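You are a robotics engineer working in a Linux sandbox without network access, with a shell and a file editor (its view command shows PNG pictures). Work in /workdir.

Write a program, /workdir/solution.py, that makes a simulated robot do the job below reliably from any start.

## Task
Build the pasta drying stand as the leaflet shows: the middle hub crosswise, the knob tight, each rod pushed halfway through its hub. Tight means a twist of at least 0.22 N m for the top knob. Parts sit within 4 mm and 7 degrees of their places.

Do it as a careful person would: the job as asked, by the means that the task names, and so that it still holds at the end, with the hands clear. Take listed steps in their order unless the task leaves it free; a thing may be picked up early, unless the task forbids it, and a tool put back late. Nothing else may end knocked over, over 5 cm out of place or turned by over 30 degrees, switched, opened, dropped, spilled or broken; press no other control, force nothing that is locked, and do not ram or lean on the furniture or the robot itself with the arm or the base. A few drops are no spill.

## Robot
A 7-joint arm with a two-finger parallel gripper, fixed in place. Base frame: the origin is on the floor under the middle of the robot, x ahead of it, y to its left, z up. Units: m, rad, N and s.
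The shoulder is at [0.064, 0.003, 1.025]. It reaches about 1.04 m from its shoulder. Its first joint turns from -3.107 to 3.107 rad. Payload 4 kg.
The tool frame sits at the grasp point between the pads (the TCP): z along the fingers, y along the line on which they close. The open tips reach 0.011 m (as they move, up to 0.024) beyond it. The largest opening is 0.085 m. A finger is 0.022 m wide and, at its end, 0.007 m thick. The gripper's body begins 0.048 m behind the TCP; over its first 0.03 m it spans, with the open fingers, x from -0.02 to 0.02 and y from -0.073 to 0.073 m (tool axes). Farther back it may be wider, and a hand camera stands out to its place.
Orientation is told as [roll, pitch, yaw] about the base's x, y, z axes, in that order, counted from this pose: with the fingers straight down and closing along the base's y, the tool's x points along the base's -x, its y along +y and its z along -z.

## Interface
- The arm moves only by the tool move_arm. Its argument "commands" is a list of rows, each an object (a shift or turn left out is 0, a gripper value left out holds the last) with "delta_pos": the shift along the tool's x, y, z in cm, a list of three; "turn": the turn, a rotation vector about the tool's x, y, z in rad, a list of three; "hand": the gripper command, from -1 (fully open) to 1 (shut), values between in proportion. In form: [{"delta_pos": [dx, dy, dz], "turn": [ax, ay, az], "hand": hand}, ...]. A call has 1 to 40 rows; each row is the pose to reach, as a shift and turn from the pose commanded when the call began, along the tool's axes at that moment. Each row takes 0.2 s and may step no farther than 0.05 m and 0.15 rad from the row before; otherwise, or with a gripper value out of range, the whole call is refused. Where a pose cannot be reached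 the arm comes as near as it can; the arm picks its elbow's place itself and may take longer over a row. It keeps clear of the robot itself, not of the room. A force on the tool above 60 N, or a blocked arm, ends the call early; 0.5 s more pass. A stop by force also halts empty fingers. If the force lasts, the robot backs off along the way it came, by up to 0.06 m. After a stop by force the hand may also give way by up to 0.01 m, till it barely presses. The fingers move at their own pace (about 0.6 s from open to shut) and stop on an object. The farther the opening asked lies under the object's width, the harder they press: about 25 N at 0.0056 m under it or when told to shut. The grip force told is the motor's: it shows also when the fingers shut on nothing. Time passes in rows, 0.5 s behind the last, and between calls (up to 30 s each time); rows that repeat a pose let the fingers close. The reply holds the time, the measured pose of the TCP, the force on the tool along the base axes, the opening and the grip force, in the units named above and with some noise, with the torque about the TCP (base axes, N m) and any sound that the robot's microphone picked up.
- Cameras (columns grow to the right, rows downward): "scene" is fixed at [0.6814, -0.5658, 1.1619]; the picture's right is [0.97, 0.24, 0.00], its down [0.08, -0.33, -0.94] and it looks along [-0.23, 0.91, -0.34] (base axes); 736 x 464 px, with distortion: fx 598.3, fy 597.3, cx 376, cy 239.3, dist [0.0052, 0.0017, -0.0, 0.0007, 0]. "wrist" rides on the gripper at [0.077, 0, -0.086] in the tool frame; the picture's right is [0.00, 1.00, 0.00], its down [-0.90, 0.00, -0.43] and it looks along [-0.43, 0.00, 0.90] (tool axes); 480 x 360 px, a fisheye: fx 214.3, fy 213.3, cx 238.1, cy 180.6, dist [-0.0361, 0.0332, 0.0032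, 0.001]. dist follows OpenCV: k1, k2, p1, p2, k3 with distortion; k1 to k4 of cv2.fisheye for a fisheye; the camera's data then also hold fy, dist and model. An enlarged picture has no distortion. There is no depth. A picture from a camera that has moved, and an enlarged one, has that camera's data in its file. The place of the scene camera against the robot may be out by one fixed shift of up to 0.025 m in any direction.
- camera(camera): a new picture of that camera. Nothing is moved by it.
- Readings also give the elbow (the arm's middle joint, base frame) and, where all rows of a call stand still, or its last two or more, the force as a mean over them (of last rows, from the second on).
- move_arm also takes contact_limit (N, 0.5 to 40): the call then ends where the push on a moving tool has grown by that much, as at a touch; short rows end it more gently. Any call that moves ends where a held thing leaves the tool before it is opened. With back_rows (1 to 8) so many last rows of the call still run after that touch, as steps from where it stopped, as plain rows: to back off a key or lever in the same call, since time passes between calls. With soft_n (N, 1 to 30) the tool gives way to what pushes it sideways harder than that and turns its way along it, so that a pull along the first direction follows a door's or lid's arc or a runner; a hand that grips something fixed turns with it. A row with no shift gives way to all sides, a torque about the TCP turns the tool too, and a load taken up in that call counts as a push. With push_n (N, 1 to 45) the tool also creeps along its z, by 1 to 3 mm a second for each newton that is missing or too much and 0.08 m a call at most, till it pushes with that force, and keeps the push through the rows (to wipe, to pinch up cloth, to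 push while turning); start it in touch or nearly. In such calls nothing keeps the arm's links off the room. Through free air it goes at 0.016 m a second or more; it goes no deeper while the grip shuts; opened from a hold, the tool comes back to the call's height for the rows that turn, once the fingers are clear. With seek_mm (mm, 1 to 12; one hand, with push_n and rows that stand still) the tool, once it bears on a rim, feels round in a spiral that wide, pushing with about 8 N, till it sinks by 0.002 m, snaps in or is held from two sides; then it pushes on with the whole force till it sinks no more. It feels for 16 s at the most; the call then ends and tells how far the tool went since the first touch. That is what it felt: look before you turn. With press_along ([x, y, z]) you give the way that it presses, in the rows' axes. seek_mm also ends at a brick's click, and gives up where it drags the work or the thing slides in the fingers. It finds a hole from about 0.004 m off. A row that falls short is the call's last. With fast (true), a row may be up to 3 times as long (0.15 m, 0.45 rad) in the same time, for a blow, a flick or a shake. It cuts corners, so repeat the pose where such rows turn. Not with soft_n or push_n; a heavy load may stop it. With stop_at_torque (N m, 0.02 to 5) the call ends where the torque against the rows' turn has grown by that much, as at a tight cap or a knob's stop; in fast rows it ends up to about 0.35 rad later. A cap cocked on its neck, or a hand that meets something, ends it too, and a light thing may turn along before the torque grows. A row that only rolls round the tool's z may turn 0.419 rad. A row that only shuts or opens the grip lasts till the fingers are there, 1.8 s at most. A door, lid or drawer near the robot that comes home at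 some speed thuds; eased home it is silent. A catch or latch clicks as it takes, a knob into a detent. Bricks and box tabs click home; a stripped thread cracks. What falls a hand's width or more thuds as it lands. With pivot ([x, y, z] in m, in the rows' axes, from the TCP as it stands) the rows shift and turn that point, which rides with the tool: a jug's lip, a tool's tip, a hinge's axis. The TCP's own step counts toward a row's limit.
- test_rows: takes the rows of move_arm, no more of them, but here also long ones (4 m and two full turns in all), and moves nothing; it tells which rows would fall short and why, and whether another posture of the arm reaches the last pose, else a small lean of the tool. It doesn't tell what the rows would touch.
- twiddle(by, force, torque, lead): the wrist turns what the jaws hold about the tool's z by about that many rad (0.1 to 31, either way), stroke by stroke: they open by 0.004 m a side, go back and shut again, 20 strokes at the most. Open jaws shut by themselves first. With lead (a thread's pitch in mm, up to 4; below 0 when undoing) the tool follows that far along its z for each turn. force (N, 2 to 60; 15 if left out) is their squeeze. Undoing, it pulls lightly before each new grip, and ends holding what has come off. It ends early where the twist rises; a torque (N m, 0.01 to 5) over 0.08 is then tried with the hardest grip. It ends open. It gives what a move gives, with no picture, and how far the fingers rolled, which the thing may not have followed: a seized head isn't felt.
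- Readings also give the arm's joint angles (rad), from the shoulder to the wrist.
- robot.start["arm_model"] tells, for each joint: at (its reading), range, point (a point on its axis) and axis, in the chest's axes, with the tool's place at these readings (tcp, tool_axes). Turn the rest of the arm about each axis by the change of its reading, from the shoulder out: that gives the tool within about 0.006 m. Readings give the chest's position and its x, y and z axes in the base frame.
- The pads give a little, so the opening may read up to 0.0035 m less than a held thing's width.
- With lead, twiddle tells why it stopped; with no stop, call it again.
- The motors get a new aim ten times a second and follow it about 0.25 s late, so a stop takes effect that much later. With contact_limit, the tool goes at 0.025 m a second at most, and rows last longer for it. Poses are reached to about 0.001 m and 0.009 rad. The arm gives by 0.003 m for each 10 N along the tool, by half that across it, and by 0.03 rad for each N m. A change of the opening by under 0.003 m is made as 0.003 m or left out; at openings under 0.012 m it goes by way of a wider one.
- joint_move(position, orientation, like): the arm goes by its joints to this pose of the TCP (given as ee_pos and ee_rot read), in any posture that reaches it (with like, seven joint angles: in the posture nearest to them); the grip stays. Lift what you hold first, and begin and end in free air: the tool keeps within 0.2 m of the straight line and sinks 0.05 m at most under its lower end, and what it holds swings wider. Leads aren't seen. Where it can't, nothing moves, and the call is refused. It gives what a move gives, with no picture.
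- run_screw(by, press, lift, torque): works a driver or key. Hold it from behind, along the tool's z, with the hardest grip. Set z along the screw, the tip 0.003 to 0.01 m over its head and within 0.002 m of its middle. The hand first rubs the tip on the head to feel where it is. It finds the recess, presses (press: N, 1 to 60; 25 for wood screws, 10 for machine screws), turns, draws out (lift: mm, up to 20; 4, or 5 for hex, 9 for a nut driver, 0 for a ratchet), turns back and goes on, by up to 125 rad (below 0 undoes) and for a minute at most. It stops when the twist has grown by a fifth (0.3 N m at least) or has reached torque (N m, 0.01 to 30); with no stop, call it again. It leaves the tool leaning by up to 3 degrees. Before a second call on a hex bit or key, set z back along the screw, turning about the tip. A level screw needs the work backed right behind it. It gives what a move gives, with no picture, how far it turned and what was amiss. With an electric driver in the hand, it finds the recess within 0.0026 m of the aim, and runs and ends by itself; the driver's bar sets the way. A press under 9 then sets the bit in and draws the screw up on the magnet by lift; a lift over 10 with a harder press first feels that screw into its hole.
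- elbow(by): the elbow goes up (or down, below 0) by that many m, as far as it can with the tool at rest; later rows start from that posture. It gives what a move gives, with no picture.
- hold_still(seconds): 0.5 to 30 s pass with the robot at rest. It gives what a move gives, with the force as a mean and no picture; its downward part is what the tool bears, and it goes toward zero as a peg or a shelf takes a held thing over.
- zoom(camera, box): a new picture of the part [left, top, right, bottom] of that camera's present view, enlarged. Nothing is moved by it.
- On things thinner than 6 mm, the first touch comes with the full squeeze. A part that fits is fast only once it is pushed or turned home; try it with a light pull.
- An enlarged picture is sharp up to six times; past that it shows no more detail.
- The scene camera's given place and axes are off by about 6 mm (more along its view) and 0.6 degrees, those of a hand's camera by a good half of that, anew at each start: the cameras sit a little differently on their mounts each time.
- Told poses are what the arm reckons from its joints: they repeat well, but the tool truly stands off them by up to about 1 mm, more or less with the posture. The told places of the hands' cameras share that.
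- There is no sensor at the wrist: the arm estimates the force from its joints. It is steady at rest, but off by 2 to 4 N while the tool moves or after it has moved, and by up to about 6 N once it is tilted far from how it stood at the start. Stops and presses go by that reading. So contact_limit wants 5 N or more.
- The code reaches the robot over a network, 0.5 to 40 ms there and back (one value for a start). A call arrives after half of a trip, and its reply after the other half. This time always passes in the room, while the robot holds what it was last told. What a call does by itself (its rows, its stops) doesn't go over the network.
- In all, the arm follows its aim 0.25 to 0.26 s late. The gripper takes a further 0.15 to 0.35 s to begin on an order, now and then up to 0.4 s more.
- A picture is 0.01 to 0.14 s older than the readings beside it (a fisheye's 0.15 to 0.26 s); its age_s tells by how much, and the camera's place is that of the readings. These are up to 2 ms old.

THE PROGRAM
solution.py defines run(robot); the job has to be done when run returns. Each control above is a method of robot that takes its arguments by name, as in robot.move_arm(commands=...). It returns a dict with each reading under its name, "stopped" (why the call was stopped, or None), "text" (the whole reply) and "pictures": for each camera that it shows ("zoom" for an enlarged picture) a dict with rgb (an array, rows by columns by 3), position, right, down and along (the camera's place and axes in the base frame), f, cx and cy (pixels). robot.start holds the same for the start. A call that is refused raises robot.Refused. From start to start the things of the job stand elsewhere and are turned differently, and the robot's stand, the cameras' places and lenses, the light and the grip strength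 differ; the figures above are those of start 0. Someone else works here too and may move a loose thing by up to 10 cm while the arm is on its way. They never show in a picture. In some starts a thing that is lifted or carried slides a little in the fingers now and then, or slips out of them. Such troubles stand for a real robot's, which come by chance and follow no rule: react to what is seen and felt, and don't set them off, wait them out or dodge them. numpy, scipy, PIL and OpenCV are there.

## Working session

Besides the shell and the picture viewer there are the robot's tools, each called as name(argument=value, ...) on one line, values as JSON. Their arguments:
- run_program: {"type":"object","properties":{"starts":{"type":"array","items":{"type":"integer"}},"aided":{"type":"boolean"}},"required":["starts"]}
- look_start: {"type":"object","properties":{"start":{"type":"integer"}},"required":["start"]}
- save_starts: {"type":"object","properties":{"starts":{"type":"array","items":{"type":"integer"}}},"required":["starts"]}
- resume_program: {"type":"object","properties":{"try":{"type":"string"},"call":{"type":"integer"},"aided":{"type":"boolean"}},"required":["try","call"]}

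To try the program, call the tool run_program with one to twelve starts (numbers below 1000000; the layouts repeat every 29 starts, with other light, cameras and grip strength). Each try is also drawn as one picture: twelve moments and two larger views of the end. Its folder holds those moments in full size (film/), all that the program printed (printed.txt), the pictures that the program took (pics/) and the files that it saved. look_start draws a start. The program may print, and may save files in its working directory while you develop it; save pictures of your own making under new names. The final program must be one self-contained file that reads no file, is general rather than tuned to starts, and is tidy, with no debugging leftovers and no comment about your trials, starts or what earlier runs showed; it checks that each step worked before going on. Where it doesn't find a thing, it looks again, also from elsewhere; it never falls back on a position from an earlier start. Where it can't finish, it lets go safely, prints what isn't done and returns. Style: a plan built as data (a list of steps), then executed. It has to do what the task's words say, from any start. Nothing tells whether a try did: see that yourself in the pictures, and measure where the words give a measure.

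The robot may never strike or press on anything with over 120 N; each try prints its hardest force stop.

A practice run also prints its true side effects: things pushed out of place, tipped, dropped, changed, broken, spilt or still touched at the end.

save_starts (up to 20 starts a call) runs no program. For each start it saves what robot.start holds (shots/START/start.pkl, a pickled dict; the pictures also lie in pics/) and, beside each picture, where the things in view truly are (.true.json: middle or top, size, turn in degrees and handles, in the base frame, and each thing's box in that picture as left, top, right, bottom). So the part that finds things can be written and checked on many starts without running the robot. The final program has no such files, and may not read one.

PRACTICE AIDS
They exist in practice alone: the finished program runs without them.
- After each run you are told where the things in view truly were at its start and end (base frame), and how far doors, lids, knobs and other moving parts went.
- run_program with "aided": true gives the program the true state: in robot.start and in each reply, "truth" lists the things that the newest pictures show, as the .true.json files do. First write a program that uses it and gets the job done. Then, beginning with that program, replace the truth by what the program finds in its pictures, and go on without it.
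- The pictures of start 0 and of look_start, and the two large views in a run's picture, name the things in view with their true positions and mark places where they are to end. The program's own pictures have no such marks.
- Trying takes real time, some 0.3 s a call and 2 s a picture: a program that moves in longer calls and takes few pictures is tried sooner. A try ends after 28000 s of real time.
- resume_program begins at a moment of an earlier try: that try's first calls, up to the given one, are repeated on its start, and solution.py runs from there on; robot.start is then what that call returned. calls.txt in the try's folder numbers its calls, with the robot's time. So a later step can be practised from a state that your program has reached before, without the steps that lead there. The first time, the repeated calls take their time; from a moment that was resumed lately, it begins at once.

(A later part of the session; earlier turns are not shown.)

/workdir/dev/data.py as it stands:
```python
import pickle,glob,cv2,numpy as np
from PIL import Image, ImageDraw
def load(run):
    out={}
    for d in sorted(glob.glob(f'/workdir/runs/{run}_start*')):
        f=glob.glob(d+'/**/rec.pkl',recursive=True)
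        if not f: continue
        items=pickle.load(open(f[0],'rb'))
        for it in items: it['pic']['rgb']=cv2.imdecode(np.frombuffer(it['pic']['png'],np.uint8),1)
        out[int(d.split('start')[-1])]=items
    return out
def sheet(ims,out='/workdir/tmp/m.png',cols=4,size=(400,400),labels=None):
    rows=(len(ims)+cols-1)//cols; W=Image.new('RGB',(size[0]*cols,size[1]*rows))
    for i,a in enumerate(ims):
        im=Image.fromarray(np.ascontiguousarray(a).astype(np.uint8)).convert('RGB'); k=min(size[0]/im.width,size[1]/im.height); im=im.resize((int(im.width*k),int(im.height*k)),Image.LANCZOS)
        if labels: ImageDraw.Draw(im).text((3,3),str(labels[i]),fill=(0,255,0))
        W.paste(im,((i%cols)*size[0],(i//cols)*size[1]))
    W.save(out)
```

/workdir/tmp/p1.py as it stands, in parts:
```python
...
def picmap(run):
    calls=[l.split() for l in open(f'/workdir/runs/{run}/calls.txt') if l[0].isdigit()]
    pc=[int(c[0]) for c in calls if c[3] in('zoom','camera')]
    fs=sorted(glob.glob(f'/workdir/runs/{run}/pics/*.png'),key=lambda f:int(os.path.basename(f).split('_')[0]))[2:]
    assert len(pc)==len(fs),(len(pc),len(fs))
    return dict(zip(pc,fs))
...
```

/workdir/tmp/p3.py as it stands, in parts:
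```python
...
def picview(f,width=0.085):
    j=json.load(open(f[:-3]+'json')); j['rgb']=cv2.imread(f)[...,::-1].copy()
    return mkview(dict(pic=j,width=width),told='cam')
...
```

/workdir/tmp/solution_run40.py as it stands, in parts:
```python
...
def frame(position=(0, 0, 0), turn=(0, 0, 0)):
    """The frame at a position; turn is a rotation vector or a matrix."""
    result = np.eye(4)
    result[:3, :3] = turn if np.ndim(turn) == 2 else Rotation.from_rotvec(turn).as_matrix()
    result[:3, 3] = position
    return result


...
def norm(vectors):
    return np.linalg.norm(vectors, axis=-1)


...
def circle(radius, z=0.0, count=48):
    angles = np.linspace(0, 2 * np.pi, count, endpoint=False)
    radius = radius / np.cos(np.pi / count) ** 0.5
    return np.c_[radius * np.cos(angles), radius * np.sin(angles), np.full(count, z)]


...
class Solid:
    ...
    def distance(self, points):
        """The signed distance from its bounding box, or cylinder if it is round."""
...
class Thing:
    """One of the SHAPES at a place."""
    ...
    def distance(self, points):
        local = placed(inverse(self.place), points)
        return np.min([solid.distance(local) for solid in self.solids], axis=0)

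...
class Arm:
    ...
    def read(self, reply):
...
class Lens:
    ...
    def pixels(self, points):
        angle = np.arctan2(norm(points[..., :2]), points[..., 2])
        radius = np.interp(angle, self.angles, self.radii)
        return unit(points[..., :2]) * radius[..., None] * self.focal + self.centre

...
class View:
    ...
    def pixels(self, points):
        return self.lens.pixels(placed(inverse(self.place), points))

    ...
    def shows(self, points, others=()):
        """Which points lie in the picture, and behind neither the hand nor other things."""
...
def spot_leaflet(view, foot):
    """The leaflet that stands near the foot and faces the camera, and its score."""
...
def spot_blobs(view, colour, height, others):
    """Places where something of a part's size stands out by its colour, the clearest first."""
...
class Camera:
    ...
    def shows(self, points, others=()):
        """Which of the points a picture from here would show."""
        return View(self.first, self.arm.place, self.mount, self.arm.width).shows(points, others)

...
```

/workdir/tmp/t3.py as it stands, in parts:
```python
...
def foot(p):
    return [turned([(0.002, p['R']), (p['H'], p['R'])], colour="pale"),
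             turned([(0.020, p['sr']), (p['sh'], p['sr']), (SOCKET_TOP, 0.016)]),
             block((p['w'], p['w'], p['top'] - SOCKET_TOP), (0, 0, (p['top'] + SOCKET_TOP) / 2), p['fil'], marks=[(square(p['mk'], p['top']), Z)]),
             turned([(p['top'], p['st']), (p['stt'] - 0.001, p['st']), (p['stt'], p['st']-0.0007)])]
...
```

run_program(starts=[1040,1041,1042,1043,1044,1045,1046,1047,1048,1049,1050,1051], aided=false)

```text
start 1040: the program ran to its end; ended at 1157 s after 674 calls; force stops 0; side effects: none; picture: runs/040_start1040/film.png
truly, at the start (base frame, m): marble foot middle [0.323, 0.427, 0.89], turned -122.0 degrees; collar middle [0.194, 0.628, 0.77], turned 92.0 degrees; hub middle [0.02, 0.471, 0.766], turned -16.0 degrees; collar middle [0.138, 0.589, 0.77], turned 130.0 degrees; hub middle [0.099, 0.554, 0.766], turned -46.0 degrees; collar middle [0.488, 0.361, 0.77], turned -173.0 degrees; hub middle [0.123, 0.682, 0.766], turned -102.0 degrees; drying rod middle [0.438, 0.239, 0.771], turned -45.0 degrees; drying rod middle [0.464, 0.213, 0.771], turned -45.0 degrees; drying rod middle [0.49, 0.187, 0.771], turned -45.0 degrees; drying rod middle [0.517, 0.161, 0.771], turned -45.0 degrees; drying rod middle [0.543, 0.135, 0.771], turned -45.0 degrees; drying rod middle [0.569, 0.109, 0.771], turned -45.0 degrees; top knob middle [0.269, 0.246, 0.769], turned 161.0 degrees; pasta board middle [0.311, 0.364, 0.756], turned -45.0 degrees
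truly, at the end (base frame, m): marble foot middle [0.323, 0.427, 0.89], turned -122.0 degrees; collar middle [0.322, 0.427, 0.904], turned 58.0 degrees; hub middle [0.323, 0.427, 0.872], turned -31.0 degrees; collar middle [0.322, 0.427, 0.968], turned 147.0 degrees; hub middle [0.323, 0.427, 1.0], turned -33.0 degrees; collar middle [0.323, 0.427, 0.84], turned -123.0 degrees; hub middle [0.322, 0.427, 0.936], turned -122.0 degrees; drying rod middle [0.305, 0.437, 0.871], turned -31.0 degrees; drying rod middle [0.34, 0.416, 0.871], turned -32.0 degrees; drying rod middle [0.333, 0.444, 0.935], turned 58.0 degrees; drying rod middle [0.312, 0.41, 0.935], turned 58.0 degrees; drying rod middle [0.306, 0.438, 0.999], turned -33.0 degrees; drying rod middle [0.34, 0.415, 0.999], turned -33.0 degrees; top knob middle [0.323, 0.427, 1.031], turned 122.0 degrees; pasta board middle [0.312, 0.364, 0.756], turned -45.0 degrees
The stand is built.

start 1041: the program ran to its end; ended at 1206 s after 711 calls; force stops 0; side effects: none; picture: runs/040_start1041/film.png
truly, at the start (base frame, m): marble foot middle [0.371, 0.428, 0.89], turned 0.0 degrees; collar middle [0.308, 0.281, 0.77], turned 116.0 degrees; hub middle [0.081, 0.527, 0.766], turned -40.0 degrees; collar middle [0.214, 0.354, 0.77], turned -11.0 degrees; hub middle [0.179, 0.626, 0.766], turned -99.0 degrees; collar middle [0.175, 0.486, 0.77], turned 167.0 degrees; hub middle [0.161, 0.738, 0.766], turned 25.0 degrees; drying rod middle [0.483, 0.274, 0.771], turned -45.0 degrees; drying rod middle [0.509, 0.247, 0.771], turned -45.0 degrees; drying rod middle [0.535, 0.221, 0.771], turned -45.0 degrees; drying rod middle [0.561, 0.195, 0.771], turned -45.0 degrees; drying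 rod middle [0.588, 0.169, 0.771], turned -45.0 degrees; drying rod middle [0.614, 0.143, 0.771], turned -45.0 degrees; top knob middle [0.358, 0.211, 0.769], turned -61.0 degrees
truly, at the end (base frame, m): marble foot middle [0.371, 0.428, 0.89], turned 0.0 degrees; collar middle [0.372, 0.428, 0.84], turned 90.0 degrees; hub middle [0.372, 0.428, 0.936], turned -179.0 degrees; collar middle [0.372, 0.428, 0.904], turned 1.0 degrees; hub middle [0.372, 0.428, 0.872], turned -90.0 degrees; collar middle [0.372, 0.428, 0.968], turned 180.0 degrees; hub middle [0.372, 0.427, 1.0], turned 89.0 degrees; drying rod middle [0.371, 0.448, 0.871], turned -89.0 degrees; drying rod middle [0.372, 0.408, 0.871], turned -90.0 degrees; drying rod middle [0.392, 0.428, 0.935], turned 1.0 degrees; drying rod middle [0.352, 0.427, 0.935], turned 1.0 degrees; drying rod middle [0.371, 0.447, 0.999], turned -91.0 degrees; drying rod middle [0.37, 0.407, 0.999], turned -91.0 degrees; top knob middle [0.371, 0.428, 1.031], turned -93.0 degrees; pasta board middle [0.357, 0.399, 0.756], turned -45.0 degrees
The stand is built.

start 1042: the program ran to its end; ended at 1304 s after 777 calls; force stops 0; side effects: none; picture: runs/040_start1042/film.png
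truly, at the start (base frame, m): marble foot middle [0.29, 0.339, 0.89], turned -50.0 degrees; collar middle [0.078, 0.684, 0.77], turned 35.0 degrees; hub middle [0.064, 0.532, 0.766], turned -40.0 degrees; collar middle [0.093, 0.581, 0.77], turned -108.0 degrees; hub middle [0.285, 0.596, 0.766], turned 85.0 degrees; collar middle [-0.014, 0.584, 0.77], turned -173.0 degrees; hub middle [0.237, 0.691, 0.766], turned 167.0 degrees; drying rod middle [0.467, 0.281, 0.771], turned -45.0 degrees; drying rod middle [0.494, 0.255, 0.771], turned -45.0 degrees; drying rod middle [0.52, 0.229, 0.771], turned -45.0 degrees; drying rod middle [0.546, 0.203, 0.771], turned -45.0 degrees; drying rod middle [0.573, 0.177, 0.771], turned -45.0 degrees; drying rod middle [0.599, 0.151, 0.771], turned -45.0 degrees; top knob middle [0.146, 0.389, 0.769], turned 163.0 degrees; pasta board middle [0.341, 0.407, 0.756], turned -45.0 degrees
truly, at the end (base frame, m): marble foot middle [0.29, 0.339, 0.89], turned -50.0 degrees; collar middle [0.29, 0.339, 0.904], turned 40.0 degrees; hub middle [0.29, 0.339, 0.936], turned -140.0 degrees; collar middle [0.289, 0.339, 0.84], turned -140.0 degrees; hub middle [0.29, 0.339, 0.872], turned 129.0 degrees; collar middle [0.289, 0.339, 0.968], turned 129.0 degrees; hub middle [0.289, 0.339, 1.0], turned 130.0 degrees; drying rod middle [0.277, 0.354, 0.871], turned -51.0 degrees; drying rod middle [0.303, 0.324, 0.871], turned -51.0 degrees; drying rod middle [0.304, 0.352, 0.935], turned 40.0 degrees; drying rod middle [0.273, 0.326, 0.935], turned 40.0 degrees; drying rod middle [0.276, 0.354, 0.999], turned -49.0 degrees; drying rod middle [0.301, 0.324, 0.999], turned -50.0 degrees; top knob middle [0.29, 0.339, 1.031], turned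 118.0 degrees; pasta board middle [0.341, 0.407, 0.756], turned -45.0 degrees
push the second rod of the top hub halfway through: the rod has slid too far in the fingers
The stand is built.

start 1043: the program ran to its end; ended at 1210 s after 719 calls; force stops 0; side effects: none; picture: runs/040_start1043/film.png
truly, at the start (base frame, m): marble foot middle [0.38, 0.38, 0.89], turned 54.0 degrees; collar middle [0.19, 0.481, 0.77], turned 39.0 degrees; hub middle [0.045, 0.507, 0.766], turned 49.0 degrees; collar middle [0.078, 0.624, 0.77], turned 133.0 degrees; hub middle [0.163, 0.618, 0.766], turned -53.0 degrees; collar middle [0.251, 0.554, 0.77], turned 38.0 degrees; hub middle [0.187, 0.699, 0.766], turned 43.0 degrees; drying rod middle [0.483, 0.274, 0.771], turned -45.0 degrees; drying rod middle [0.509, 0.247, 0.771], turned -45.0 degrees; drying rod middle [0.535, 0.221, 0.771], turned -45.0 degrees; drying rod middle [0.561, 0.195, 0.771], turned -45.0 degrees; drying rod middle [0.588, 0.169, 0.771], turned -45.0 degrees; drying rod middle [0.614, 0.143, 0.771], turned -45.0 degrees; top knob middle [0.271, 0.268, 0.769], turned -156.0 degrees
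truly, at the end (base frame, m): marble foot middle [0.381, 0.38, 0.89], turned 54.0 degrees; collar middle [0.381, 0.38, 0.84], turned 55.0 degrees; hub middle [0.381, 0.38, 0.936], turned 54.0 degrees; collar middle [0.38, 0.38, 0.968], turned 144.0 degrees; hub middle [0.38, 0.38, 0.872], turned -37.0 degrees; collar middle [0.38, 0.38, 0.904], turned 54.0 degrees; hub middle [0.381, 0.38, 1.0], turned -36.0 degrees; drying rod middle [0.364, 0.393, 0.871], turned -37.0 degrees; drying rod middle [0.396, 0.368, 0.871], turned -38.0 degrees; drying rod middle [0.393, 0.397, 0.935], turned 53.0 degrees; drying rod middle [0.369, 0.364, 0.935], turned 53.0 degrees; drying rod middle [0.397, 0.37, 0.999], turned -36.0 degrees; drying rod middle [0.364, 0.391, 0.999], turned -36.0 degrees; top knob middle [0.381, 0.38, 1.031], turned 165.0 degrees; pasta board middle [0.357, 0.399, 0.756], turned -45.0 degrees
put the top hub on the post: the part slipped out of the fingers
The stand is built.

start 1044: the program ran to its end; ended at 1185 s after 716 calls; force stops 0; side effects: none; picture: runs/040_start1044/film.png
truly, at the start (base frame, m): marble foot middle [0.475, 0.255, 0.89], turned -44.0 degrees; collar middle [0.467, 0.409, 0.77], turned -34.0 degrees; hub middle [0.187, 0.421, 0.766], turned -40.0 degrees; collar middle [0.274, 0.403, 0.77], turned -62.0 degrees; hub middle [0.251, 0.484, 0.766], turned -46.0 degrees; collar middle [0.308, 0.24, 0.77], turned -104.0 degrees; hub middle [0.298, 0.613, 0.766], turned 72.0 degrees; drying rod middle [0.589, 0.168, 0.771], turned -45.0 degrees; drying rod middle [0.615, 0.141, 0.771], turned -45.0 degrees; drying rod middle [0.641, 0.115, 0.771], turned -45.0 degrees; drying rod middle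 [0.668, 0.089, 0.771], turned -45.0 degrees; drying rod middle [0.694, 0.063, 0.771], turned -45.0 degrees; drying rod middle [0.72, 0.037, 0.771], turned -45.0 degrees; top knob middle [0.431, 0.127, 0.769], turned -98.0 degrees; pasta board middle [0.463, 0.293, 0.756], turned -45.0 degrees; pasta stand leaflet middle [0.646, 0.476, 0.873], turned -45.0 degrees
truly, at the end (base frame, m): marble foot middle [0.475, 0.255, 0.89], turned -44.0 degrees; collar middle [0.475, 0.254, 0.84], turned -43.0 degrees; hub middle [0.475, 0.254, 0.872], turned -44.0 degrees; collar middle [0.475, 0.255, 0.904], turned -44.0 degrees; hub middle [0.475, 0.254, 0.936], turned -134.0 degrees; collar middle [0.475, 0.254, 0.968], turned -134.0 degrees; hub middle [0.475, 0.255, 1.0], turned -44.0 degrees; drying rod middle [0.46, 0.268, 0.871], turned -44.0 degrees; drying rod middle [0.489, 0.24, 0.871], turned -44.0 degrees; drying rod middle [0.488, 0.269, 0.935], turned -134.0 degrees; drying rod middle [0.462, 0.239, 0.935], turned 46.0 degrees; drying rod middle [0.489, 0.24, 0.999], turned -45.0 degrees; drying rod middle [0.46, 0.268, 0.999], turned -43.0 degrees; top knob middle [0.475, 0.255, 1.031], turned -117.0 degrees; pasta board middle [0.463, 0.293, 0.756], turned -45.0 degrees
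push the second rod of the middle hub halfway through: the rod has slid too far in the fingers
The stand is built.

start 1045: the program ran to its end; ended at 1576 s after 1118 calls; force stops 0; side effects: none; picture: runs/040_start1045/film.png
truly, at the start (base frame, m): marble foot middle [0.402, 0.373, 0.89], turned -126.0 degrees; collar middle [0.302, 0.695, 0.758], turned -142.0 degrees; hub middle [0.081, 0.527, 0.766], turned -40.0 degrees; collar middle [0.241, 0.578, 0.77], turned 75.0 degrees; hub middle [0.145, 0.59, 0.766], turned -46.0 degrees; collar middle [0.167, 0.42, 0.77], turned -54.0 degrees; hub middle [0.202, 0.694, 0.766], turned 132.0 degrees; drying rod middle [0.483, 0.274, 0.771], turned -45.0 degrees; drying rod middle [0.509, 0.247, 0.771], turned -45.0 degrees; drying rod middle [0.535, 0.221, 0.771], turned -45.0 degrees; drying rod middle [0.561, 0.195, 0.771], turned -45.0 degrees; drying rod middle [0.588, 0.169, 0.771], turned -45.0 degrees; drying rod middle [0.614, 0.143, 0.771], turned -45.0 degrees; top knob middle [0.211, 0.343, 0.769], turned 32.0 degrees; pasta board middle [0.357, 0.4, 0.756], turned -45.0 degrees; pasta stand leaflet middle [0.54, 0.582, 0.873], turned -45.0 degrees
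truly, at the end (base frame, m): marble foot middle [0.402, 0.373, 0.89], turned -126.0 degrees; collar middle [0.402, 0.373, 0.904], turned 144.0 degrees; hub middle [0.403, 0.372, 0.936], turned -127.0 degrees; collar middle [0.402, 0.373, 0.84], turned 50.0 degrees; hub middle [0.402, 0.372, 0.872], turned -37.0 degrees; collar middle [0.402, 0.373, 0.968], turned -36.0 degrees; hub middle [0.403, 0.373, 1.0], turned 144.0 degrees; drying rod middle [0.387, 0.385, 0.871], turned -37.0 degrees; drying rod middle [0.419, 0.36, 0.871], turned -36.0 degrees; drying rod middle [0.415, 0.387, 0.935], turned 53.0 degrees; drying rod middle [0.391, 0.356, 0.935], turned 54.0 degrees; drying rod middle [0.386, 0.385, 0.999], turned -36.0 degrees; drying rod middle [0.42, 0.362, 0.999], turned -36.0 degrees; top knob middle [0.402, 0.373, 1.031], turned -6.0 degrees; pasta board middle [0.357, 0.4, 0.756], turned -45.0 degrees
put the middle hub on the post, crosswise: the part slipped out of the fingers
push the first rod of the middle hub halfway through: the part slipped out of the fingers
The stand is built.

start 1046: the program ran to its end; ended at 1187 s after 711 calls; force stops 0; side effects: none; picture: runs/040_start1046/film.png
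truly, at the start (base frame, m): marble foot middle [0.466, 0.326, 0.89], turned -134.0 degrees; collar middle [0.275, 0.561, 0.77], turned 28.0 degrees; hub middle [0.137, 0.466, 0.766], turned -40.0 degrees; collar middle [0.175, 0.378, 0.77], turned 43.0 degrees; hub middle [0.201, 0.529, 0.766], turned -46.0 degrees; collar middle [0.334, 0.551, 0.77], turned -25.0 degrees; hub middle [0.219, 0.621, 0.766], turned 9.0 degrees; drying rod middle [0.537, 0.21, 0.771], turned -45.0 degrees; drying rod middle [0.563, 0.184, 0.771], turned -45.0 degrees; drying rod middle [0.589, 0.157, 0.771], turned -45.0 degrees; drying rod middle [0.615, 0.131, 0.771], turned -45.0 degrees; drying rod middle [0.641, 0.104, 0.771], turned -45.0 degrees; drying rod middle [0.667, 0.078, 0.771], turned -45.0 degrees; top knob middle [0.279, 0.271, 0.769], turned 106.0 degrees
truly, at the end (base frame, m): marble foot middle [0.466, 0.326, 0.89], turned -134.0 degrees; collar middle [0.467, 0.326, 0.968], turned 45.0 degrees; hub middle [0.466, 0.326, 0.936], turned -135.0 degrees; collar middle [0.466, 0.325, 0.84], turned 45.0 degrees; hub middle [0.466, 0.325, 0.872], turned -45.0 degrees; collar middle [0.466, 0.326, 0.904], turned -45.0 degrees; hub middle [0.466, 0.326, 1.0], turned -45.0 degrees; drying rod middle [0.452, 0.338, 0.871], turned -45.0 degrees; drying rod middle [0.48, 0.31, 0.871], turned -45.0 degrees; drying rod middle [0.48, 0.34, 0.935], turned -135.0 degrees; drying rod middle [0.452, 0.312, 0.935], turned 45.0 degrees; drying rod middle [0.48, 0.311, 0.999], turned -45.0 degrees; drying rod middle [0.452, 0.34, 0.999], turned -44.0 degrees; top knob middle [0.466, 0.326, 1.031], turned 85.0 degrees; pasta board middle [0.412, 0.337, 0.756], turned -45.0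 degrees
push the second rod of the middle hub halfway through: the part slipped out of the fingers
The stand is built.

start 1047: the program ran to its end; ended at 1218 s after 736 calls; force stops 0; side effects: none; picture: runs/040_start1047/film.png
truly, at the start (base frame, m): marble foot middle [0.489, 0.304, 0.89], turned -139.0 degrees; collar middle [0.17, 0.378, 0.77], turned 26.0 degrees; hub middle [0.152, 0.456, 0.766], turned -40.0 degrees; collar middle [0.335, 0.471, 0.77], turned -135.0 degrees; hub middle [0.216, 0.52, 0.766], turned -46.0 degrees; collar middle [0.302, 0.655, 0.77], turned -52.0 degrees; hub middle [0.238, 0.576, 0.766], turned 133.0 degrees; drying rod middle [0.554, 0.203, 0.771], turned -45.0 degrees; drying rod middle [0.58, 0.177, 0.771], turned -45.0 degrees; drying rod middle [0.606, 0.151, 0.771], turned -45.0 degrees; drying rod middle [0.632, 0.124, 0.771], turned -45.0 degrees; drying rod middle [0.658, 0.098, 0.771], turned -45.0 degrees; drying rod middle [0.684, 0.072, 0.771], turned -45.0 degrees; top knob middle [0.396, 0.181, 0.769], turned -30.0 degrees; pasta board middle [0.428, 0.329, 0.756], turned -45.0 degrees; pasta stand leaflet middle [0.611, 0.512, 0.873], turned -45.0 degrees
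truly, at the end (base frame, m): marble foot middle [0.489, 0.304, 0.89], turned -139.0 degrees; collar middle [0.49, 0.304, 0.84], turned 41.0 degrees; hub middle [0.49, 0.305, 0.872], turned -48.0 degrees; collar middle [0.489, 0.304, 0.904], turned -144.0 degrees; hub middle [0.489, 0.304, 0.936], turned -144.0 degrees; collar middle [0.489, 0.304, 0.968], turned -50.0 degrees; hub middle [0.49, 0.305, 1.0], turned 131.0 degrees; drying rod middle [0.476, 0.319, 0.871], turned -48.0 degrees; drying rod middle [0.503, 0.29, 0.871], turned -49.0 degrees; drying rod middle [0.505, 0.316, 0.935], turned 36.0 degrees; drying rod middle [0.473, 0.292, 0.935], turned 37.0 degrees; drying rod middle [0.476, 0.319, 0.999], turned -49.0 degrees; drying rod middle [0.502, 0.289, 0.999], turned -49.0 degrees; top knob middle [0.489, 0.304, 1.031], turned -75.0 degrees; pasta board middle [0.428, 0.329, 0.756], turned -45.0 degrees
The stand is built.

start 1048: the program ran to its end; ended at 1117 s after 679 calls; force stops 0; side effects: none; picture: runs/040_start1048/film.png
truly, at the start (base frame, m): marble foot middle [0.484, 0.487, 0.89], turned 38.0 degrees; collar middle [0.393, 0.365, 0.77], turned 7.0 degrees; hub middle [0.161, 0.534, 0.766], turned 102.0 degrees; collar middle [0.543, 0.362, 0.77], turned -48.0 degrees; hub middle [0.251, 0.626, 0.766], turned -46.0 degrees; collar middle [0.171, 0.639, 0.77], turned -42.0 degrees; hub middle [0.354, 0.667, 0.766], turned 119.0 degrees; drying rod middle [0.589, 0.309, 0.771], turned -45.0 degrees; drying rod middle [0.615, 0.283, 0.771], turned -45.0 degrees; drying rod middle [0.641, 0.257, 0.771], turned -45.0 degrees; drying rod middle [0.668, 0.231, 0.771], turned -45.0 degrees; drying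 rod middle [0.694, 0.204, 0.771], turned -45.0 degrees; drying rod middle [0.72, 0.178, 0.771], turned -45.0 degrees; top knob middle [0.304, 0.453, 0.769], turned -51.0 degrees
truly, at the end (base frame, m): marble foot middle [0.484, 0.487, 0.89], turned 38.0 degrees; collar middle [0.484, 0.488, 0.84], turned -50.0 degrees; hub middle [0.484, 0.488, 0.936], turned 39.0 degrees; collar middle [0.484, 0.488, 0.904], turned -51.0 degrees; hub middle [0.484, 0.487, 0.872], turned -51.0 degrees; collar middle [0.484, 0.488, 0.968], turned -52.0 degrees; hub middle [0.485, 0.487, 1.0], turned 128.0 degrees; drying rod middle [0.47, 0.502, 0.871], turned -50.0 degrees; drying rod middle [0.496, 0.472, 0.871], turned -52.0 degrees; drying rod middle [0.501, 0.5, 0.935], turned 39.0 degrees; drying rod middle [0.47, 0.475, 0.935], turned 39.0 degrees; drying rod middle [0.472, 0.504, 0.999], turned -52.0 degrees; drying rod middle [0.495, 0.471, 0.999], turned -53.0 degrees; top knob middle [0.484, 0.487, 1.031], turned -80.0 degrees
The stand is built.

start 1049: the program ran to its end; ended at 1243 s after 730 calls; force stops 0; side effects: none; picture: runs/040_start1049/film.png
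truly, at the start (base frame, m): marble foot middle [0.364, 0.424, 0.89], turned 178.0 degrees; collar middle [0.034, 0.559, 0.77], turned 164.0 degrees; hub middle [0.097, 0.5, 0.766], turned -40.0 degrees; collar middle [0.325, 0.235, 0.77], turned -171.0 degrees; hub middle [0.161, 0.564, 0.766], turned -46.0 degrees; collar middle [0.237, 0.52, 0.77], turned -130.0 degrees; hub middle [0.219, 0.702, 0.766], turned 167.0 degrees; drying rod middle [0.499, 0.248, 0.771], turned -45.0 degrees; drying rod middle [0.525, 0.222, 0.771], turned -45.0 degrees; drying rod middle [0.552, 0.195, 0.771], turned -45.0 degrees; drying rod middle [0.578, 0.169, 0.771], turned -45.0 degrees; drying rod middle [0.604, 0.143, 0.771], turned -45.0 degrees; drying rod middle [0.63, 0.117, 0.771], turned -45.0 degrees; top knob middle [0.215, 0.343, 0.769], turned 93.0 degrees
truly, at the end (base frame, m): marble foot middle [0.364, 0.424, 0.89], turned 178.0 degrees; collar middle [0.364, 0.424, 0.968], turned 88.0 degrees; hub middle [0.363, 0.423, 0.936], turned -92.0 degrees; collar middle [0.364, 0.424, 0.84], turned 178.0 degrees; hub middle [0.364, 0.423, 0.872], turned 177.0 degrees; collar middle [0.364, 0.424, 0.904], turned -93.0 degrees; hub middle [0.364, 0.423, 1.0], turned 177.0 degrees; drying rod middle [0.384, 0.423, 0.871], turned -2.0 degrees; drying rod middle [0.344, 0.425, 0.871], turned -3.0 degrees; drying rod middle [0.364, 0.443, 0.935], turned -92.0 degrees; drying rod middle [0.363, 0.403, 0.935], turned -92.0 degrees; drying rod middle [0.344, 0.425, 0.999], turned -2.0 degrees; drying rod middle [0.383, 0.424, 0.999], turned -3.0 degrees; top knob middle [0.364, 0.424, 1.031], turned 59.0 degrees; pasta board middle [0.373, 0.373, 0.756], turned -45.0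 degrees
The stand is built.

start 1050: the program ran to its end; ended at 1227 s after 741 calls; force stops 0; side effects: none; picture: runs/040_start1050/film.png
truly, at the start (base frame, m): marble foot middle [0.482, 0.235, 0.89], turned 137.0 degrees; collar middle [0.323, 0.281, 0.77], turned -62.0 degrees; hub middle [0.152, 0.385, 0.766], turned -40.0 degrees; collar middle [0.345, 0.175, 0.77], turned -88.0 degrees; hub middle [0.216, 0.449, 0.766], turned -46.0 degrees; collar middle [0.337, 0.566, 0.77], turned 166.0 degrees; hub middle [0.166, 0.537, 0.766], turned -91.0 degrees; drying rod middle [0.554, 0.132, 0.771], turned -45.0 degrees; drying rod middle [0.58, 0.106, 0.771], turned -45.0 degrees; drying rod middle [0.606, 0.08, 0.771], turned -45.0 degrees; drying rod middle [0.632, 0.054, 0.771], turned -45.0 degrees; drying rod middle [0.658, 0.028, 0.771], turned -45.0 degrees; drying rod middle [0.684, 0.001, 0.771], turned -45.0 degrees; top knob middle [0.382, 0.089, 0.769], turned 146.0 degrees; pasta board middle [0.428, 0.258, 0.756], turned -45.0 degrees; pasta stand leaflet middle [0.611, 0.441, 0.873], turned -45.0 degrees
truly, at the end (base frame, m): marble foot middle [0.482, 0.235, 0.89], turned 137.0 degrees; collar middle [0.482, 0.236, 0.84], turned -43.0 degrees; hub middle [0.481, 0.235, 0.936], turned -134.0 degrees; collar middle [0.481, 0.235, 0.904], turned -134.0 degrees; hub middle [0.481, 0.235, 0.872], turned -45.0 degrees; collar middle [0.481, 0.236, 0.968], turned 137.0 degrees; hub middle [0.482, 0.236, 1.0], turned 137.0 degrees; drying rod middle [0.467, 0.249, 0.871], turned -45.0 degrees; drying rod middle [0.495, 0.22, 0.871], turned -45.0 degrees; drying rod middle [0.495, 0.25, 0.935], turned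 -133.0 degrees; drying rod middle [0.467, 0.222, 0.935], turned 46.0 degrees; drying rod middle [0.496, 0.222, 0.999], turned -43.0 degrees; drying rod middle [0.466, 0.25, 0.999], turned -43.0 degrees; top knob middle [0.482, 0.235, 1.031], turned 123.0 degrees; pasta board middle [0.428, 0.258, 0.756], turned -45.0 degrees
The stand is built.

start 1051: the program ran to its end; ended at 1170 s after 709 calls; force stops 0; side effects: none; picture: runs/040_start1051/film.png
truly, at the start (base frame, m): marble foot middle [0.476, 0.416, 0.89], turned -156.0 degrees; collar middle [0.305, 0.395, 0.77], turned 22.0 degrees; hub middle [0.152, 0.527, 0.766], turned -40.0 degrees; collar middle [0.116, 0.618, 0.77], turned 168.0 degrees; hub middle [0.216, 0.59, 0.766], turned -46.0 degrees; collar middle [0.223, 0.684, 0.77], turned -118.0 degrees; hub middle [0.32, 0.722, 0.766], turned -21.0 degrees; drying rod middle [0.554, 0.274, 0.771], turned -45.0 degrees; drying rod middle [0.58, 0.247, 0.771], turned -45.0 degrees; drying rod middle [0.606, 0.221, 0.771], turned -45.0 degrees; drying rod middle [0.632, 0.195, 0.771], turned -45.0 degrees; drying rod middle [0.658, 0.169, 0.771], turned -45.0 degrees; drying rod middle [0.684, 0.143, 0.771], turned -45.0 degrees; top knob middle [0.426, 0.205, 0.769], turned 37.0 degrees
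truly, at the end (base frame, m): marble foot middle [0.476, 0.417, 0.89], turned -156.0 degrees; collar middle [0.476, 0.416, 0.84], turned 27.0 degrees; hub middle [0.476, 0.417, 0.936], turned -157.0 degrees; collar middle [0.475, 0.417, 0.968], turned 113.0 degrees; hub middle [0.477, 0.416, 0.872], turned -66.0 degrees; collar middle [0.476, 0.417, 0.904], turned -155.0 degrees; hub middle [0.476, 0.416, 1.0], turned -66.0 degrees; drying rod middle [0.468, 0.435, 0.871], turned -66.0 degrees; drying rod middle [0.484, 0.398, 0.871], turned -66.0 degrees; drying rod middle [0.494, 0.426, 0.935], turned 23.0 degrees; drying rod middle [0.457, 0.41, 0.935], turned 23.0 degrees; drying rod middle [0.467, 0.434, 0.999], turned -66.0 degrees; drying rod middle [0.484, 0.398, 0.999], turned -66.0 degrees; top knob middle [0.476, 0.417, 1.031], turned -5.0 degrees; pasta board middle [0.428, 0.4, 0.756], turned -45.0 degrees
The stand is built.
```

```bash
cd /workdir && cat > tmp/chk40.py <<'E'
import numpy as np
# start: foot(x,y,yaw), blocks(kind,x,y,z,yaw), rods(x,y,z,yaw), knob
D = {
1040: ((.323,.427,-122), "c .322 .427 .904 58;h .323 .427 .872 -31;c .322 .427 .968 147;h .323 .427 1.0 -33;c .323 .427 .84 -123;h .322 .427 .936 -122;r .305 .437 .871 -31;r .34 .416 .871 -32;r .333 .444 .935 58;r .312 .41 .935 58;r .306 .438 .999 -33;r .34 .415 .999 -33;k .323 .427 1.031 0"),
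1041: ((.371,.428,0), "c .372 .428 .84 90;h .372 .428 .936 -179;c .372 .428 .904 1;h .372 .428 .872 -90;c .372 .428 .968 180;h .372 .427 1.0 89;r .371 .448 .871 -89;r .372 .408 .871 -90;r .392 .428 .935 1;r .352 .427 .935 1;r .371 .447 .999 -91;r .37 .407 .999 -91;k .371 .428 1.031 0"),
1042: ((.29,.339,-50), "c .29 .339 .904 40;h .29 .339 .936 -140;c .289 .339 .84 -140;h .29 .339 .872 129;c .289 .339 .968 129;h .289 .339 1.0 130;r .277 .354 .871 -51;r .303 .324 .871 -51;r .304 .352 .935 40;r .273 .326 .935 40;r .276 .354 .999 -49;r .301 .324 .999 -50;k .29 .339 1.031 0"),
1043: ((.381,.38,54), "c .381 .38 .84 55;h .381 .38 .936 54;c .38 .38 .968 144;h .38 .38 .872 -37;c .38 .38 .904 54;h .381 .38 1.0 -36;r .364 .393 .871 -37;r .396 .368 .871 -38;r .393 .397 .935 53;r .369 .364 .935 53;r .397 .37 .999 -36;r .364 .391 .999 -36;k .381 .38 1.031 0"),
1044: ((.475,.255,-44), "c .475 .254 .84 -43;h .475 .254 .872 -44;c .475 .255 .904 -44;h .475 .254 .936 -134;c .475 .254 .968 -134;h .475 .255 1.0 -44;r .46 .268 .871 -44;r .489 .24 .871 -44;r .488 .269 .935 -134;r .462 .239 .935 46;r .489 .24 .999 -45;r .46 .268 .999 -43;k .475 .255 1.031 0"),
1045: ((.402,.373,-126), "c .402 .373 .904 144;h .403 .372 .936 -127;c .402 .373 .84 50;h .402 .372 .872 -37;c .402 .373 .968 -36;h .403 .373 1.0 144;r .387 .385 .871 -37;r .419 .36 .871 -36;r .415 .387 .935 53;r .391 .356 .935 54;r .386 .385 .999 -36;r .42 .362 .999 -36;k .402 .373 1.031 0"),
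1046: ((.466,.326,-134), "c .467 .326 .968 45;h .466 .326 .936 -135;c .466 .325 .84 45;h .466 .325 .872 -45;c .466 .326 .904 -45;h .466 .326 1.0 -45;r .452 .338 .871 -45;r .48 .31 .871 -45;r .48 .34 .935 -135;r .452 .312 .935 45;r .48 .311 .999 -45;r .452 .34 .999 -44;k .466 .326 1.031 0"),
1047: ((.489,.304,-139), "c .49 .304 .84 41;h .49 .305 .872 -48;c .489 .304 .904 -144;h .489 .304 .936 -144;c .489 .304 .968 -50;h .49 .305 1.0 131;r .476 .319 .871 -48;r .503 .29 .871 -49;r .505 .316 .935 36;r .473 .292 .935 37;r .476 .319 .999 -49;r .502 .289 .999 -49;k .489 .304 1.031 0"),
1048: ((.484,.487,38), "c .484 .488 .84 -50;h .484 .488 .936 39;c .484 .488 .904 -51;h .484 .487 .872 -51;c .484 .488 .968 -52;h .485 .487 1.0 128;r .47 .502 .871 -50;r .496 .472 .871 -52;r .501 .5 .935 39;r .47 .475 .935 39;r .472 .504 .999 -52;r .495 .471 .999 -53;k .484 .487 1.031 0"),
1049: ((.364,.424,178), "c .364 .424 .968 88;h .363 .423 .936 -92;c .364 .424 .84 178;h .364 .423 .872 177;c .364 .424 .904 -93;h .364 .423 1.0 177;r .384 .423 .871 -2;r .344 .425 .871 -3;r .364 .443 .935 -92;r .363 .403 .935 -92;r .344 .425 .999 -2;r .383 .424 .999 -3;k .364 .424 1.031 0"),
1050: ((.482,.235,137), "c .482 .236 .84 -43;h .481 .235 .936 -134;c .481 .235 .904 -134;h .481 .235 .872 -45;c .481 .236 .968 137;h .482 .236 1.0 137;r .467 .249 .871 -45;r .495 .22 .871 -45;r .495 .25 .935 -133;r .467 .222 .935 46;r .496 .222 .999 -43;r .466 .25 .999 -43;k .482 .235 1.031 0"),
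1051: ((.476,.417,-156), "c .476 .416 .84 27;h .476 .417 .936 -157;c .475 .417 .968 113;h .477 .416 .872 -66;c .476 .417 .904 -155;h .476 .416 1.0 -66;r .468 .435 .871 -66;r .484 .398 .871 -66;r .494 .426 .935 23;r .457 .41 .935 23;r .467 .434 .999 -66;r .484 .398 .999 -66;k .476 .417 1.031 0"),
}
def check(D):
  wrap = lambda a, p: (a + p/2) % p - p/2
  for s, ((fx, fy, fa), txt) in D.items():
    P = [(t.split()[0], *map(float, t.split()[1:])) for t in txt.split(';')]
    low = next(p for p in P if p[0]=='h' and p[3] < .9); base = low[4] - wrap(low[4]-fa, 90)
    worst = [0, 0]
    for k, x, y, z, a in P:
        zs = dict(c=[.84,.904,.968], h=[.872,.936,1.0], r=[.872,.936,1.0], k=[1.031])[k]; i = int(np.argmin(np.abs(np.array(zs)-z)))
        want = base + 90*(i == 1); u = np.array([np.cos(np.radians(want)), np.sin(np.radians(want))]); d = np.array([x-fx, y-fy])
        if k == 'r': d = d - np.sign(d@u)*0.02*u
        e = np.linalg.norm([*d, z-zs[i]])*1000; da = 0 if k=='k' else abs(wrap(a-want, 90 if k=='c' else 180))
        worst = [max(worst[0], e), max(worst[1], da)]
    print(s, len(P), 'worst %.1f mm %.0f deg' % tuple(worst))
if __name__ == '__main__': check(D)
E
python3 tmp/chk40.py
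```

```text
1040 13 worst 1.7 mm 1 deg
1041 13 worst 1.7 mm 1 deg
1042 13 worst 2.1 mm 1 deg
1043 13 worst 2.0 mm 2 deg
1044 13 worst 2.1 mm 1 deg
1045 13 worst 2.7 mm 4 deg
1046 13 worst 2.4 mm 1 deg
1047 13 worst 1.8 mm 5 deg
1048 13 worst 2.1 mm 2 deg
1049 13 worst 1.6 mm 1 deg
1050 13 worst 2.3 mm 2 deg
1051 13 worst 1.8 mm 3 deg
```

View /workdir/runs/040_start1045/film.png

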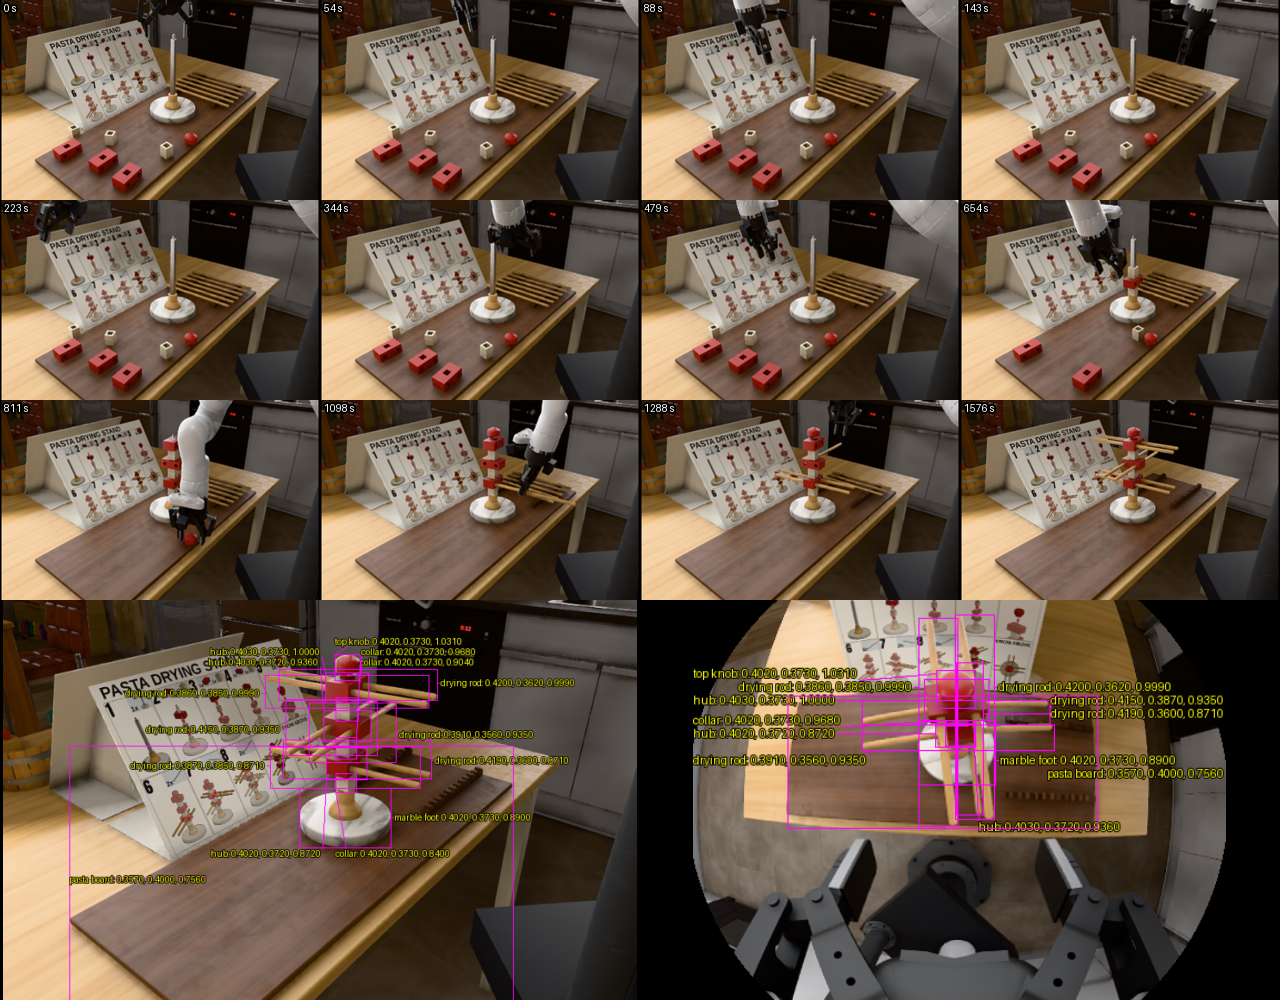

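```bash
cd /workdir && cat tmp/p1.py; cat tmp/p3.py; sed -n 1,400p runs/040_start1045/calls.txt | awk '{print $1,$2,$3,$4}' | cut -c1-50 | grep -n "camera" | head -60; ls runs/040_start1045/pics | wc -l
```

```text
exec(open('/workdir/dev/lib.py').read())
import sys,os
def picmap(run):
    calls=[l.split() for l in open(f'/workdir/runs/{run}/calls.txt') if l[0].isdigit()]
    pc=[int(c[0]) for c in calls if c[3] in('zoom','camera')]
    fs=sorted(glob.glob(f'/workdir/runs/{run}/pics/*.png'),key=lambda f:int(os.path.basename(f).split('_')[0]))[2:]
    assert len(pc)==len(fs),(len(pc),len(fs))
    return dict(zip(pc,fs))
if __name__=='__main__':
    run=sys.argv[1]; M=picmap(run); ims=[];lab=[]
    for i in sys.argv[2:]:
        ims.append(cv2.imread(M[int(i)])[...,::-1].copy()); lab.append(i)
    sheet(ims,cols=4,size=(400,260),labels=lab)
import json
src=open('/workdir/tmp/p1.py').read().split("if __name__")[0]; exec(src)
def picview(f,width=0.085):
    j=json.load(open(f[:-3]+'json')); j['rgb']=cv2.imread(f)[...,::-1].copy()
    return mkview(dict(pic=j,width=width),told='cam')
if __name__=='__main__':
  M=picmap('038_start1030'); print(list(M)[:14])
  v=picview(M[4])
  foot=Thing('foot',frame([0.438,0.39,0.752],np.radians(125)*Z))
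  print(fit(foot,v,[.01,.01,0,0,0,0],reach=0.01),foot.position)
  lf,s=spot_leaflet(v,foot); print(s,lf.position,np.degrees(heading_of(lf.place[:3,0])))
  b,s=spot_board(v,foot,[foot,lf]); print(s,b.position,np.degrees(heading_of(b.place[:3,0])))
  t=Thing('board',frame([0.439,0.309,0.752],-np.pi/4*Z)); print(fit(t,v,[0.03,0.03,0,0,0,.1],[foot,lf]),t.position)
  sheet([draw(v,[b,lf,foot],[foot,lf],2),draw(v,[t],[foot,lf],2)],cols=2,size=(800,600))
4:4 8.9 s camera
31:31 52.2 s camera
55:55 72.2 s camera
83:83 104.0 s camera
101:101 129.0 s camera
118:118 149.8 s camera
133:133 163.1 s camera
150:150 181.9 s camera
168:168 199.0 s camera
181:181 208.1 s camera
195:195 218.7 s camera
207:207 228.3 s camera
223:223 245.4 s camera
237:237 263.1 s camera
253:253 279.3 s camera
266:266 300.2 s camera
280:280 315.0 s camera
294:294 329.9 s camera
309:309 347.8 s camera
323:323 361.6 s camera
339:339 379.0 s camera
355:355 394.0 s camera
369:369 407.6 s camera
383:383 420.3 s camera
397:397 431.7 s camera
950
```

```bash
cd /workdir && sed -n 20,75p runs/040_start1045/calls.txt | cut -c1-160; cat dev/lib.py
```

```text
20 32.8 s hold_still
21 32.8 s zoom
22 35.1 s move_arm
23 37.4 s move_arm
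24 39.8 s move_arm
25 40.8 s hold_still
26 40.8 s zoom
27 47.7 s elbow
28 49.5 s joint_move
29 51.2 s move_arm
30 52.2 s hold_still
31 52.2 s camera
32 52.2 s zoom
33 53.8 s zoom
34 54.3 s zoom
35 54.9 s zoom
36 55.4 s zoom
37 55.9 s zoom
38 56.2 s zoom
39 56.6 s zoom
40 57.1 s zoom
41 57.7 s zoom
42 58.3 s zoom
43 59.9 s zoom
44 60.6 s zoom
45 60.9 s zoom
46 61.7 s zoom
47 64.1 s zoom
48 65.0 s zoom
49 65.9 s zoom
50 66.9 s zoom
51 67.9 s zoom
52 68.8 s zoom
53 71.2 s move_arm
54 72.2 s hold_still
55 72.2 s camera
56 72.3 s zoom
57 73.7 s zoom
58 75.0 s zoom
59 76.3 s zoom
60 77.5 s zoom
61 78.8 s zoom
62 80.2 s zoom
63 81.1 s zoom
64 82.4 s zoom
65 83.2 s zoom
66 85.3 s zoom
67 86.0 s zoom
68 86.8 s zoom
69 87.5 s zoom
70 88.3 s zoom
71 89.1 s zoom
72 89.8 s zoom
73 90.6 s zoom
74 91.0 s zoom
75 94.3 s zoom
import sys,glob; sys.path.insert(0,'/workdir/dev')
from data import *
import time
exec(''.join(open(f).read() for f in sorted(glob.glob('/workdir/src/[a-z]_*.py'))))
np.set_printoptions(precision=2,suppress=True,linewidth=200)
MOUNT0=frame((0.077,0,-0.086),Rotation.from_matrix(np.array([[0,1,0],[-.9028,0,-.43],[-.43,0,.9028]]).T).as_matrix())
def mkview(it,mount=MOUNT0,told='tcp'):
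    p=it['pic']
    tool=it['place'] if told=='tcp' else frame(p['position'],Rotation.from_matrix(np.c_[p['right'],p['down'],p['along']]).as_matrix())@inverse(MOUNT0)
    return View(p,tool,mount,it['width'])
def draw(view,things,others=(),k=1):
    im=cv2.resize(np.clip(view.rgb,0,255).astype(np.uint8),None,fx=k,fy=k,interpolation=cv2.INTER_CUBIC)
    for t in things:
        o=Outline(t,view,others)
        if len(o.points)==0: continue
        o.match(2)
        for p,w,d in zip(o.pixels,o.weights,o.offsets):
            cv2.circle(im,tuple(np.round(((p+.5)*k-.5)*16).astype(int).tolist()),16,(0,255,0) if w>.3 and abs(d)<1.2 else (0,0,255),-1,cv2.LINE_AA,4)
    return im
NAMES={'marble foot':'foot','collar':'collar','hub':'hub','top knob':'knob','drying rod':'rod'}
def true_things(truth,kind=None):
    out=[]
    for t in truth:
        k=NAMES.get(t['name'])
        if k is None or (kind and k!=kind): continue
        c=np.array(t['centre'],float); R=Rotation.from_euler('ZX',[t['yaw'],t['tilt']],degrees=True).as_matrix()
        if k=='foot': c[2]-=0.138
        out.append(Thing(k,frame(c,R)))
    return out

def views(run):
    V=pickle.load(open(glob.glob(f'/workdir/runs/{run}/views.pkl')[0],'rb'))
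    for it in V: it['pic']['rgb']=cv2.imdecode(np.frombuffer(it['pic']['png'],np.uint8),1)
    return V
def vw(it,k=-1): return View(it['pic'],it['place'],it['fits'][k]['mount'] if it['fits'] else it['mount'],it['width'])
def things_of(f): return Thing(f['kind'],f['place'].copy()),[Thing(k,p) for k,p in f['others']]
def show(V,ids,k=-1,cols=4,size=(400,400),raw=False):
    ims=[];lab=[]
    for i in ids:
        i,kk=(i if isinstance(i,tuple) else (i,k)); it=V[i]; v=vw(it,kk)
        if it['fits'] and not raw: t,o=things_of(it['fits'][kk]); ims.append(draw(v,[t],o)); lab.append('v%d %s %.2f'%(i,t.kind,it['fits'][kk]['score']))
        else: ims.append(it['pic']['rgb']); lab.append('v%d'%i)
    sheet(ims,cols=cols,size=size,labels=lab)

def rebuild(run,V,i,k=-1):
    """A Job whose room is as at view i."""
    n=int(run.split('start')[1])%29
    class R:
        class Refused(Exception): pass
        start=pickle.load(open(f'/workdir/shots/{n}/start.pkl','rb'))
    job=Job(R); room=job.room; job.arm.place=V[i]['place']; job.arm.pose=job.arm.pose_of(V[i]['place']); job.arm.width=V[i]['width']
    t,o=things_of(V[i]['fits'][k])
    room.foot=next(x for x in o if x.kind=='foot'); room.leaflet=next((x for x in o if x.kind=='leaflet'),None)
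    on=lambda x: norm((x.position-room.foot.position)[:2])<0.03 and x.position[2]>0.82
    room.stack=[x for x in o if x.kind in('collar','hub','knob') and on(x)]
    room.rods={j:x for j,x in enumerate(o) if x.kind=='rod' and on(x)}
    room.loose=[x for x in o if x.kind in COUNT and not on(x)]
    room.board=[things_of(f)[0] for it in V for f in it['fits'] if f['kind']=='board'][-1]; room.tops=[room.board,Thing('table',room.board.place)]
    T=json.load(open(f'/workdir/shots/{n}/pics/000_scene.true.json'))['things']
    room.rack=[rod_frame(x.position,toward(np.pi/4)) for x in true_things(T,'rod')]
    room.fixtures[1:]=[Thing('rails',p) for p in room.rack]
    return job,t
```

```bash
cd /workdir && cat > tmp/c1.py <<'E'
exec(open('/workdir/tmp/p3.py').read().split("if __name__=='__main__':\n  M=")[0])
run='040_start1045'; M=picmap(run)
cams=[int(l.split()[0]) for l in open(f'/workdir/runs/{run}/calls.txt') if l[0].isdigit() and l.split()[3]=='camera'][1:25]
foot=Thing('foot',frame([0.402,0.373,0.752],np.radians(-126)*Z))
lf=spot_leaflet(picview(M[4]),foot)[0]; print(lf.position)
target=np.array([0.302,0.695,0.758])
ims=[];lab=[]
for c in cams:
    v=picview(M[c]); b=spot_blobs(v,'pale',0.774,[foot,lf])
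    d=[norm((x-target)[:2]) for x in b]
    board=Thing('board',frame([0.357,0.4,0.752],-np.pi/4*Z))
    bb=[x for x in b if board.distance(x)<0.2]; dd=[norm((x-target)[:2]) for x in bb]
    print(c, v.shows(target[None],[foot,lf]), len(bb), (int(np.argmin(dd)), round(min(dd)*1000)) if dd else None)
    im=np.clip(v.rgb,0,255).astype(np.uint8).copy()
    for i,x in enumerate(bb[:10]): p=v.pixels(x).astype(int); cv2.circle(im,tuple(p.tolist()),9,(0,0,255),1)
    cv2.circle(im,tuple(v.pixels(target).astype(int).tolist()),16,(0,255,0),1)
    ims.append(im);lab.append(str(c))
sheet([ims[i] for i in (0,1,2,3,12,13,14,23)],cols=4,size=(480,360),labels=[lab[i] for i in (0,1,2,3,12,13,14,23)])
E
python3 tmp/c1.py
```

```text
[0.47 0.52 0.75]
31 [ True] 17 (1, 125)
55 [ True] 20 (17, 38)
83 [ True] 16 (13, 32)
101 [False] 21 (0, 123)
118 [ True] 19 (16, 131)
133 [ True] 25 (12, 54)
150 [ True] 10 (2, 118)
168 [ True] 21 (3, 7)
181 [ True] 30 (18, 9)
195 [ True] 8 (0, 130)
207 [ True] 15 (13, 9)
223 [ True] 14 (13, 6)
237 [ True] 24 (7, 123)
253 [ True] 18 (5, 10)
266 [False] 18 (13, 283)
280 [ True] 27 (0, 23)
294 [False] 23 (0, 116)
309 [False] 20 (4, 271)
323 [ True] 23 (9, 52)
339 [ True] 9 (2, 118)
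355 [ True] 22 (3, 4)
369 [ True] 28 (14, 7)
383 [ True] 11 (0, 129)
397 [ True] 20 (15, 8)
```

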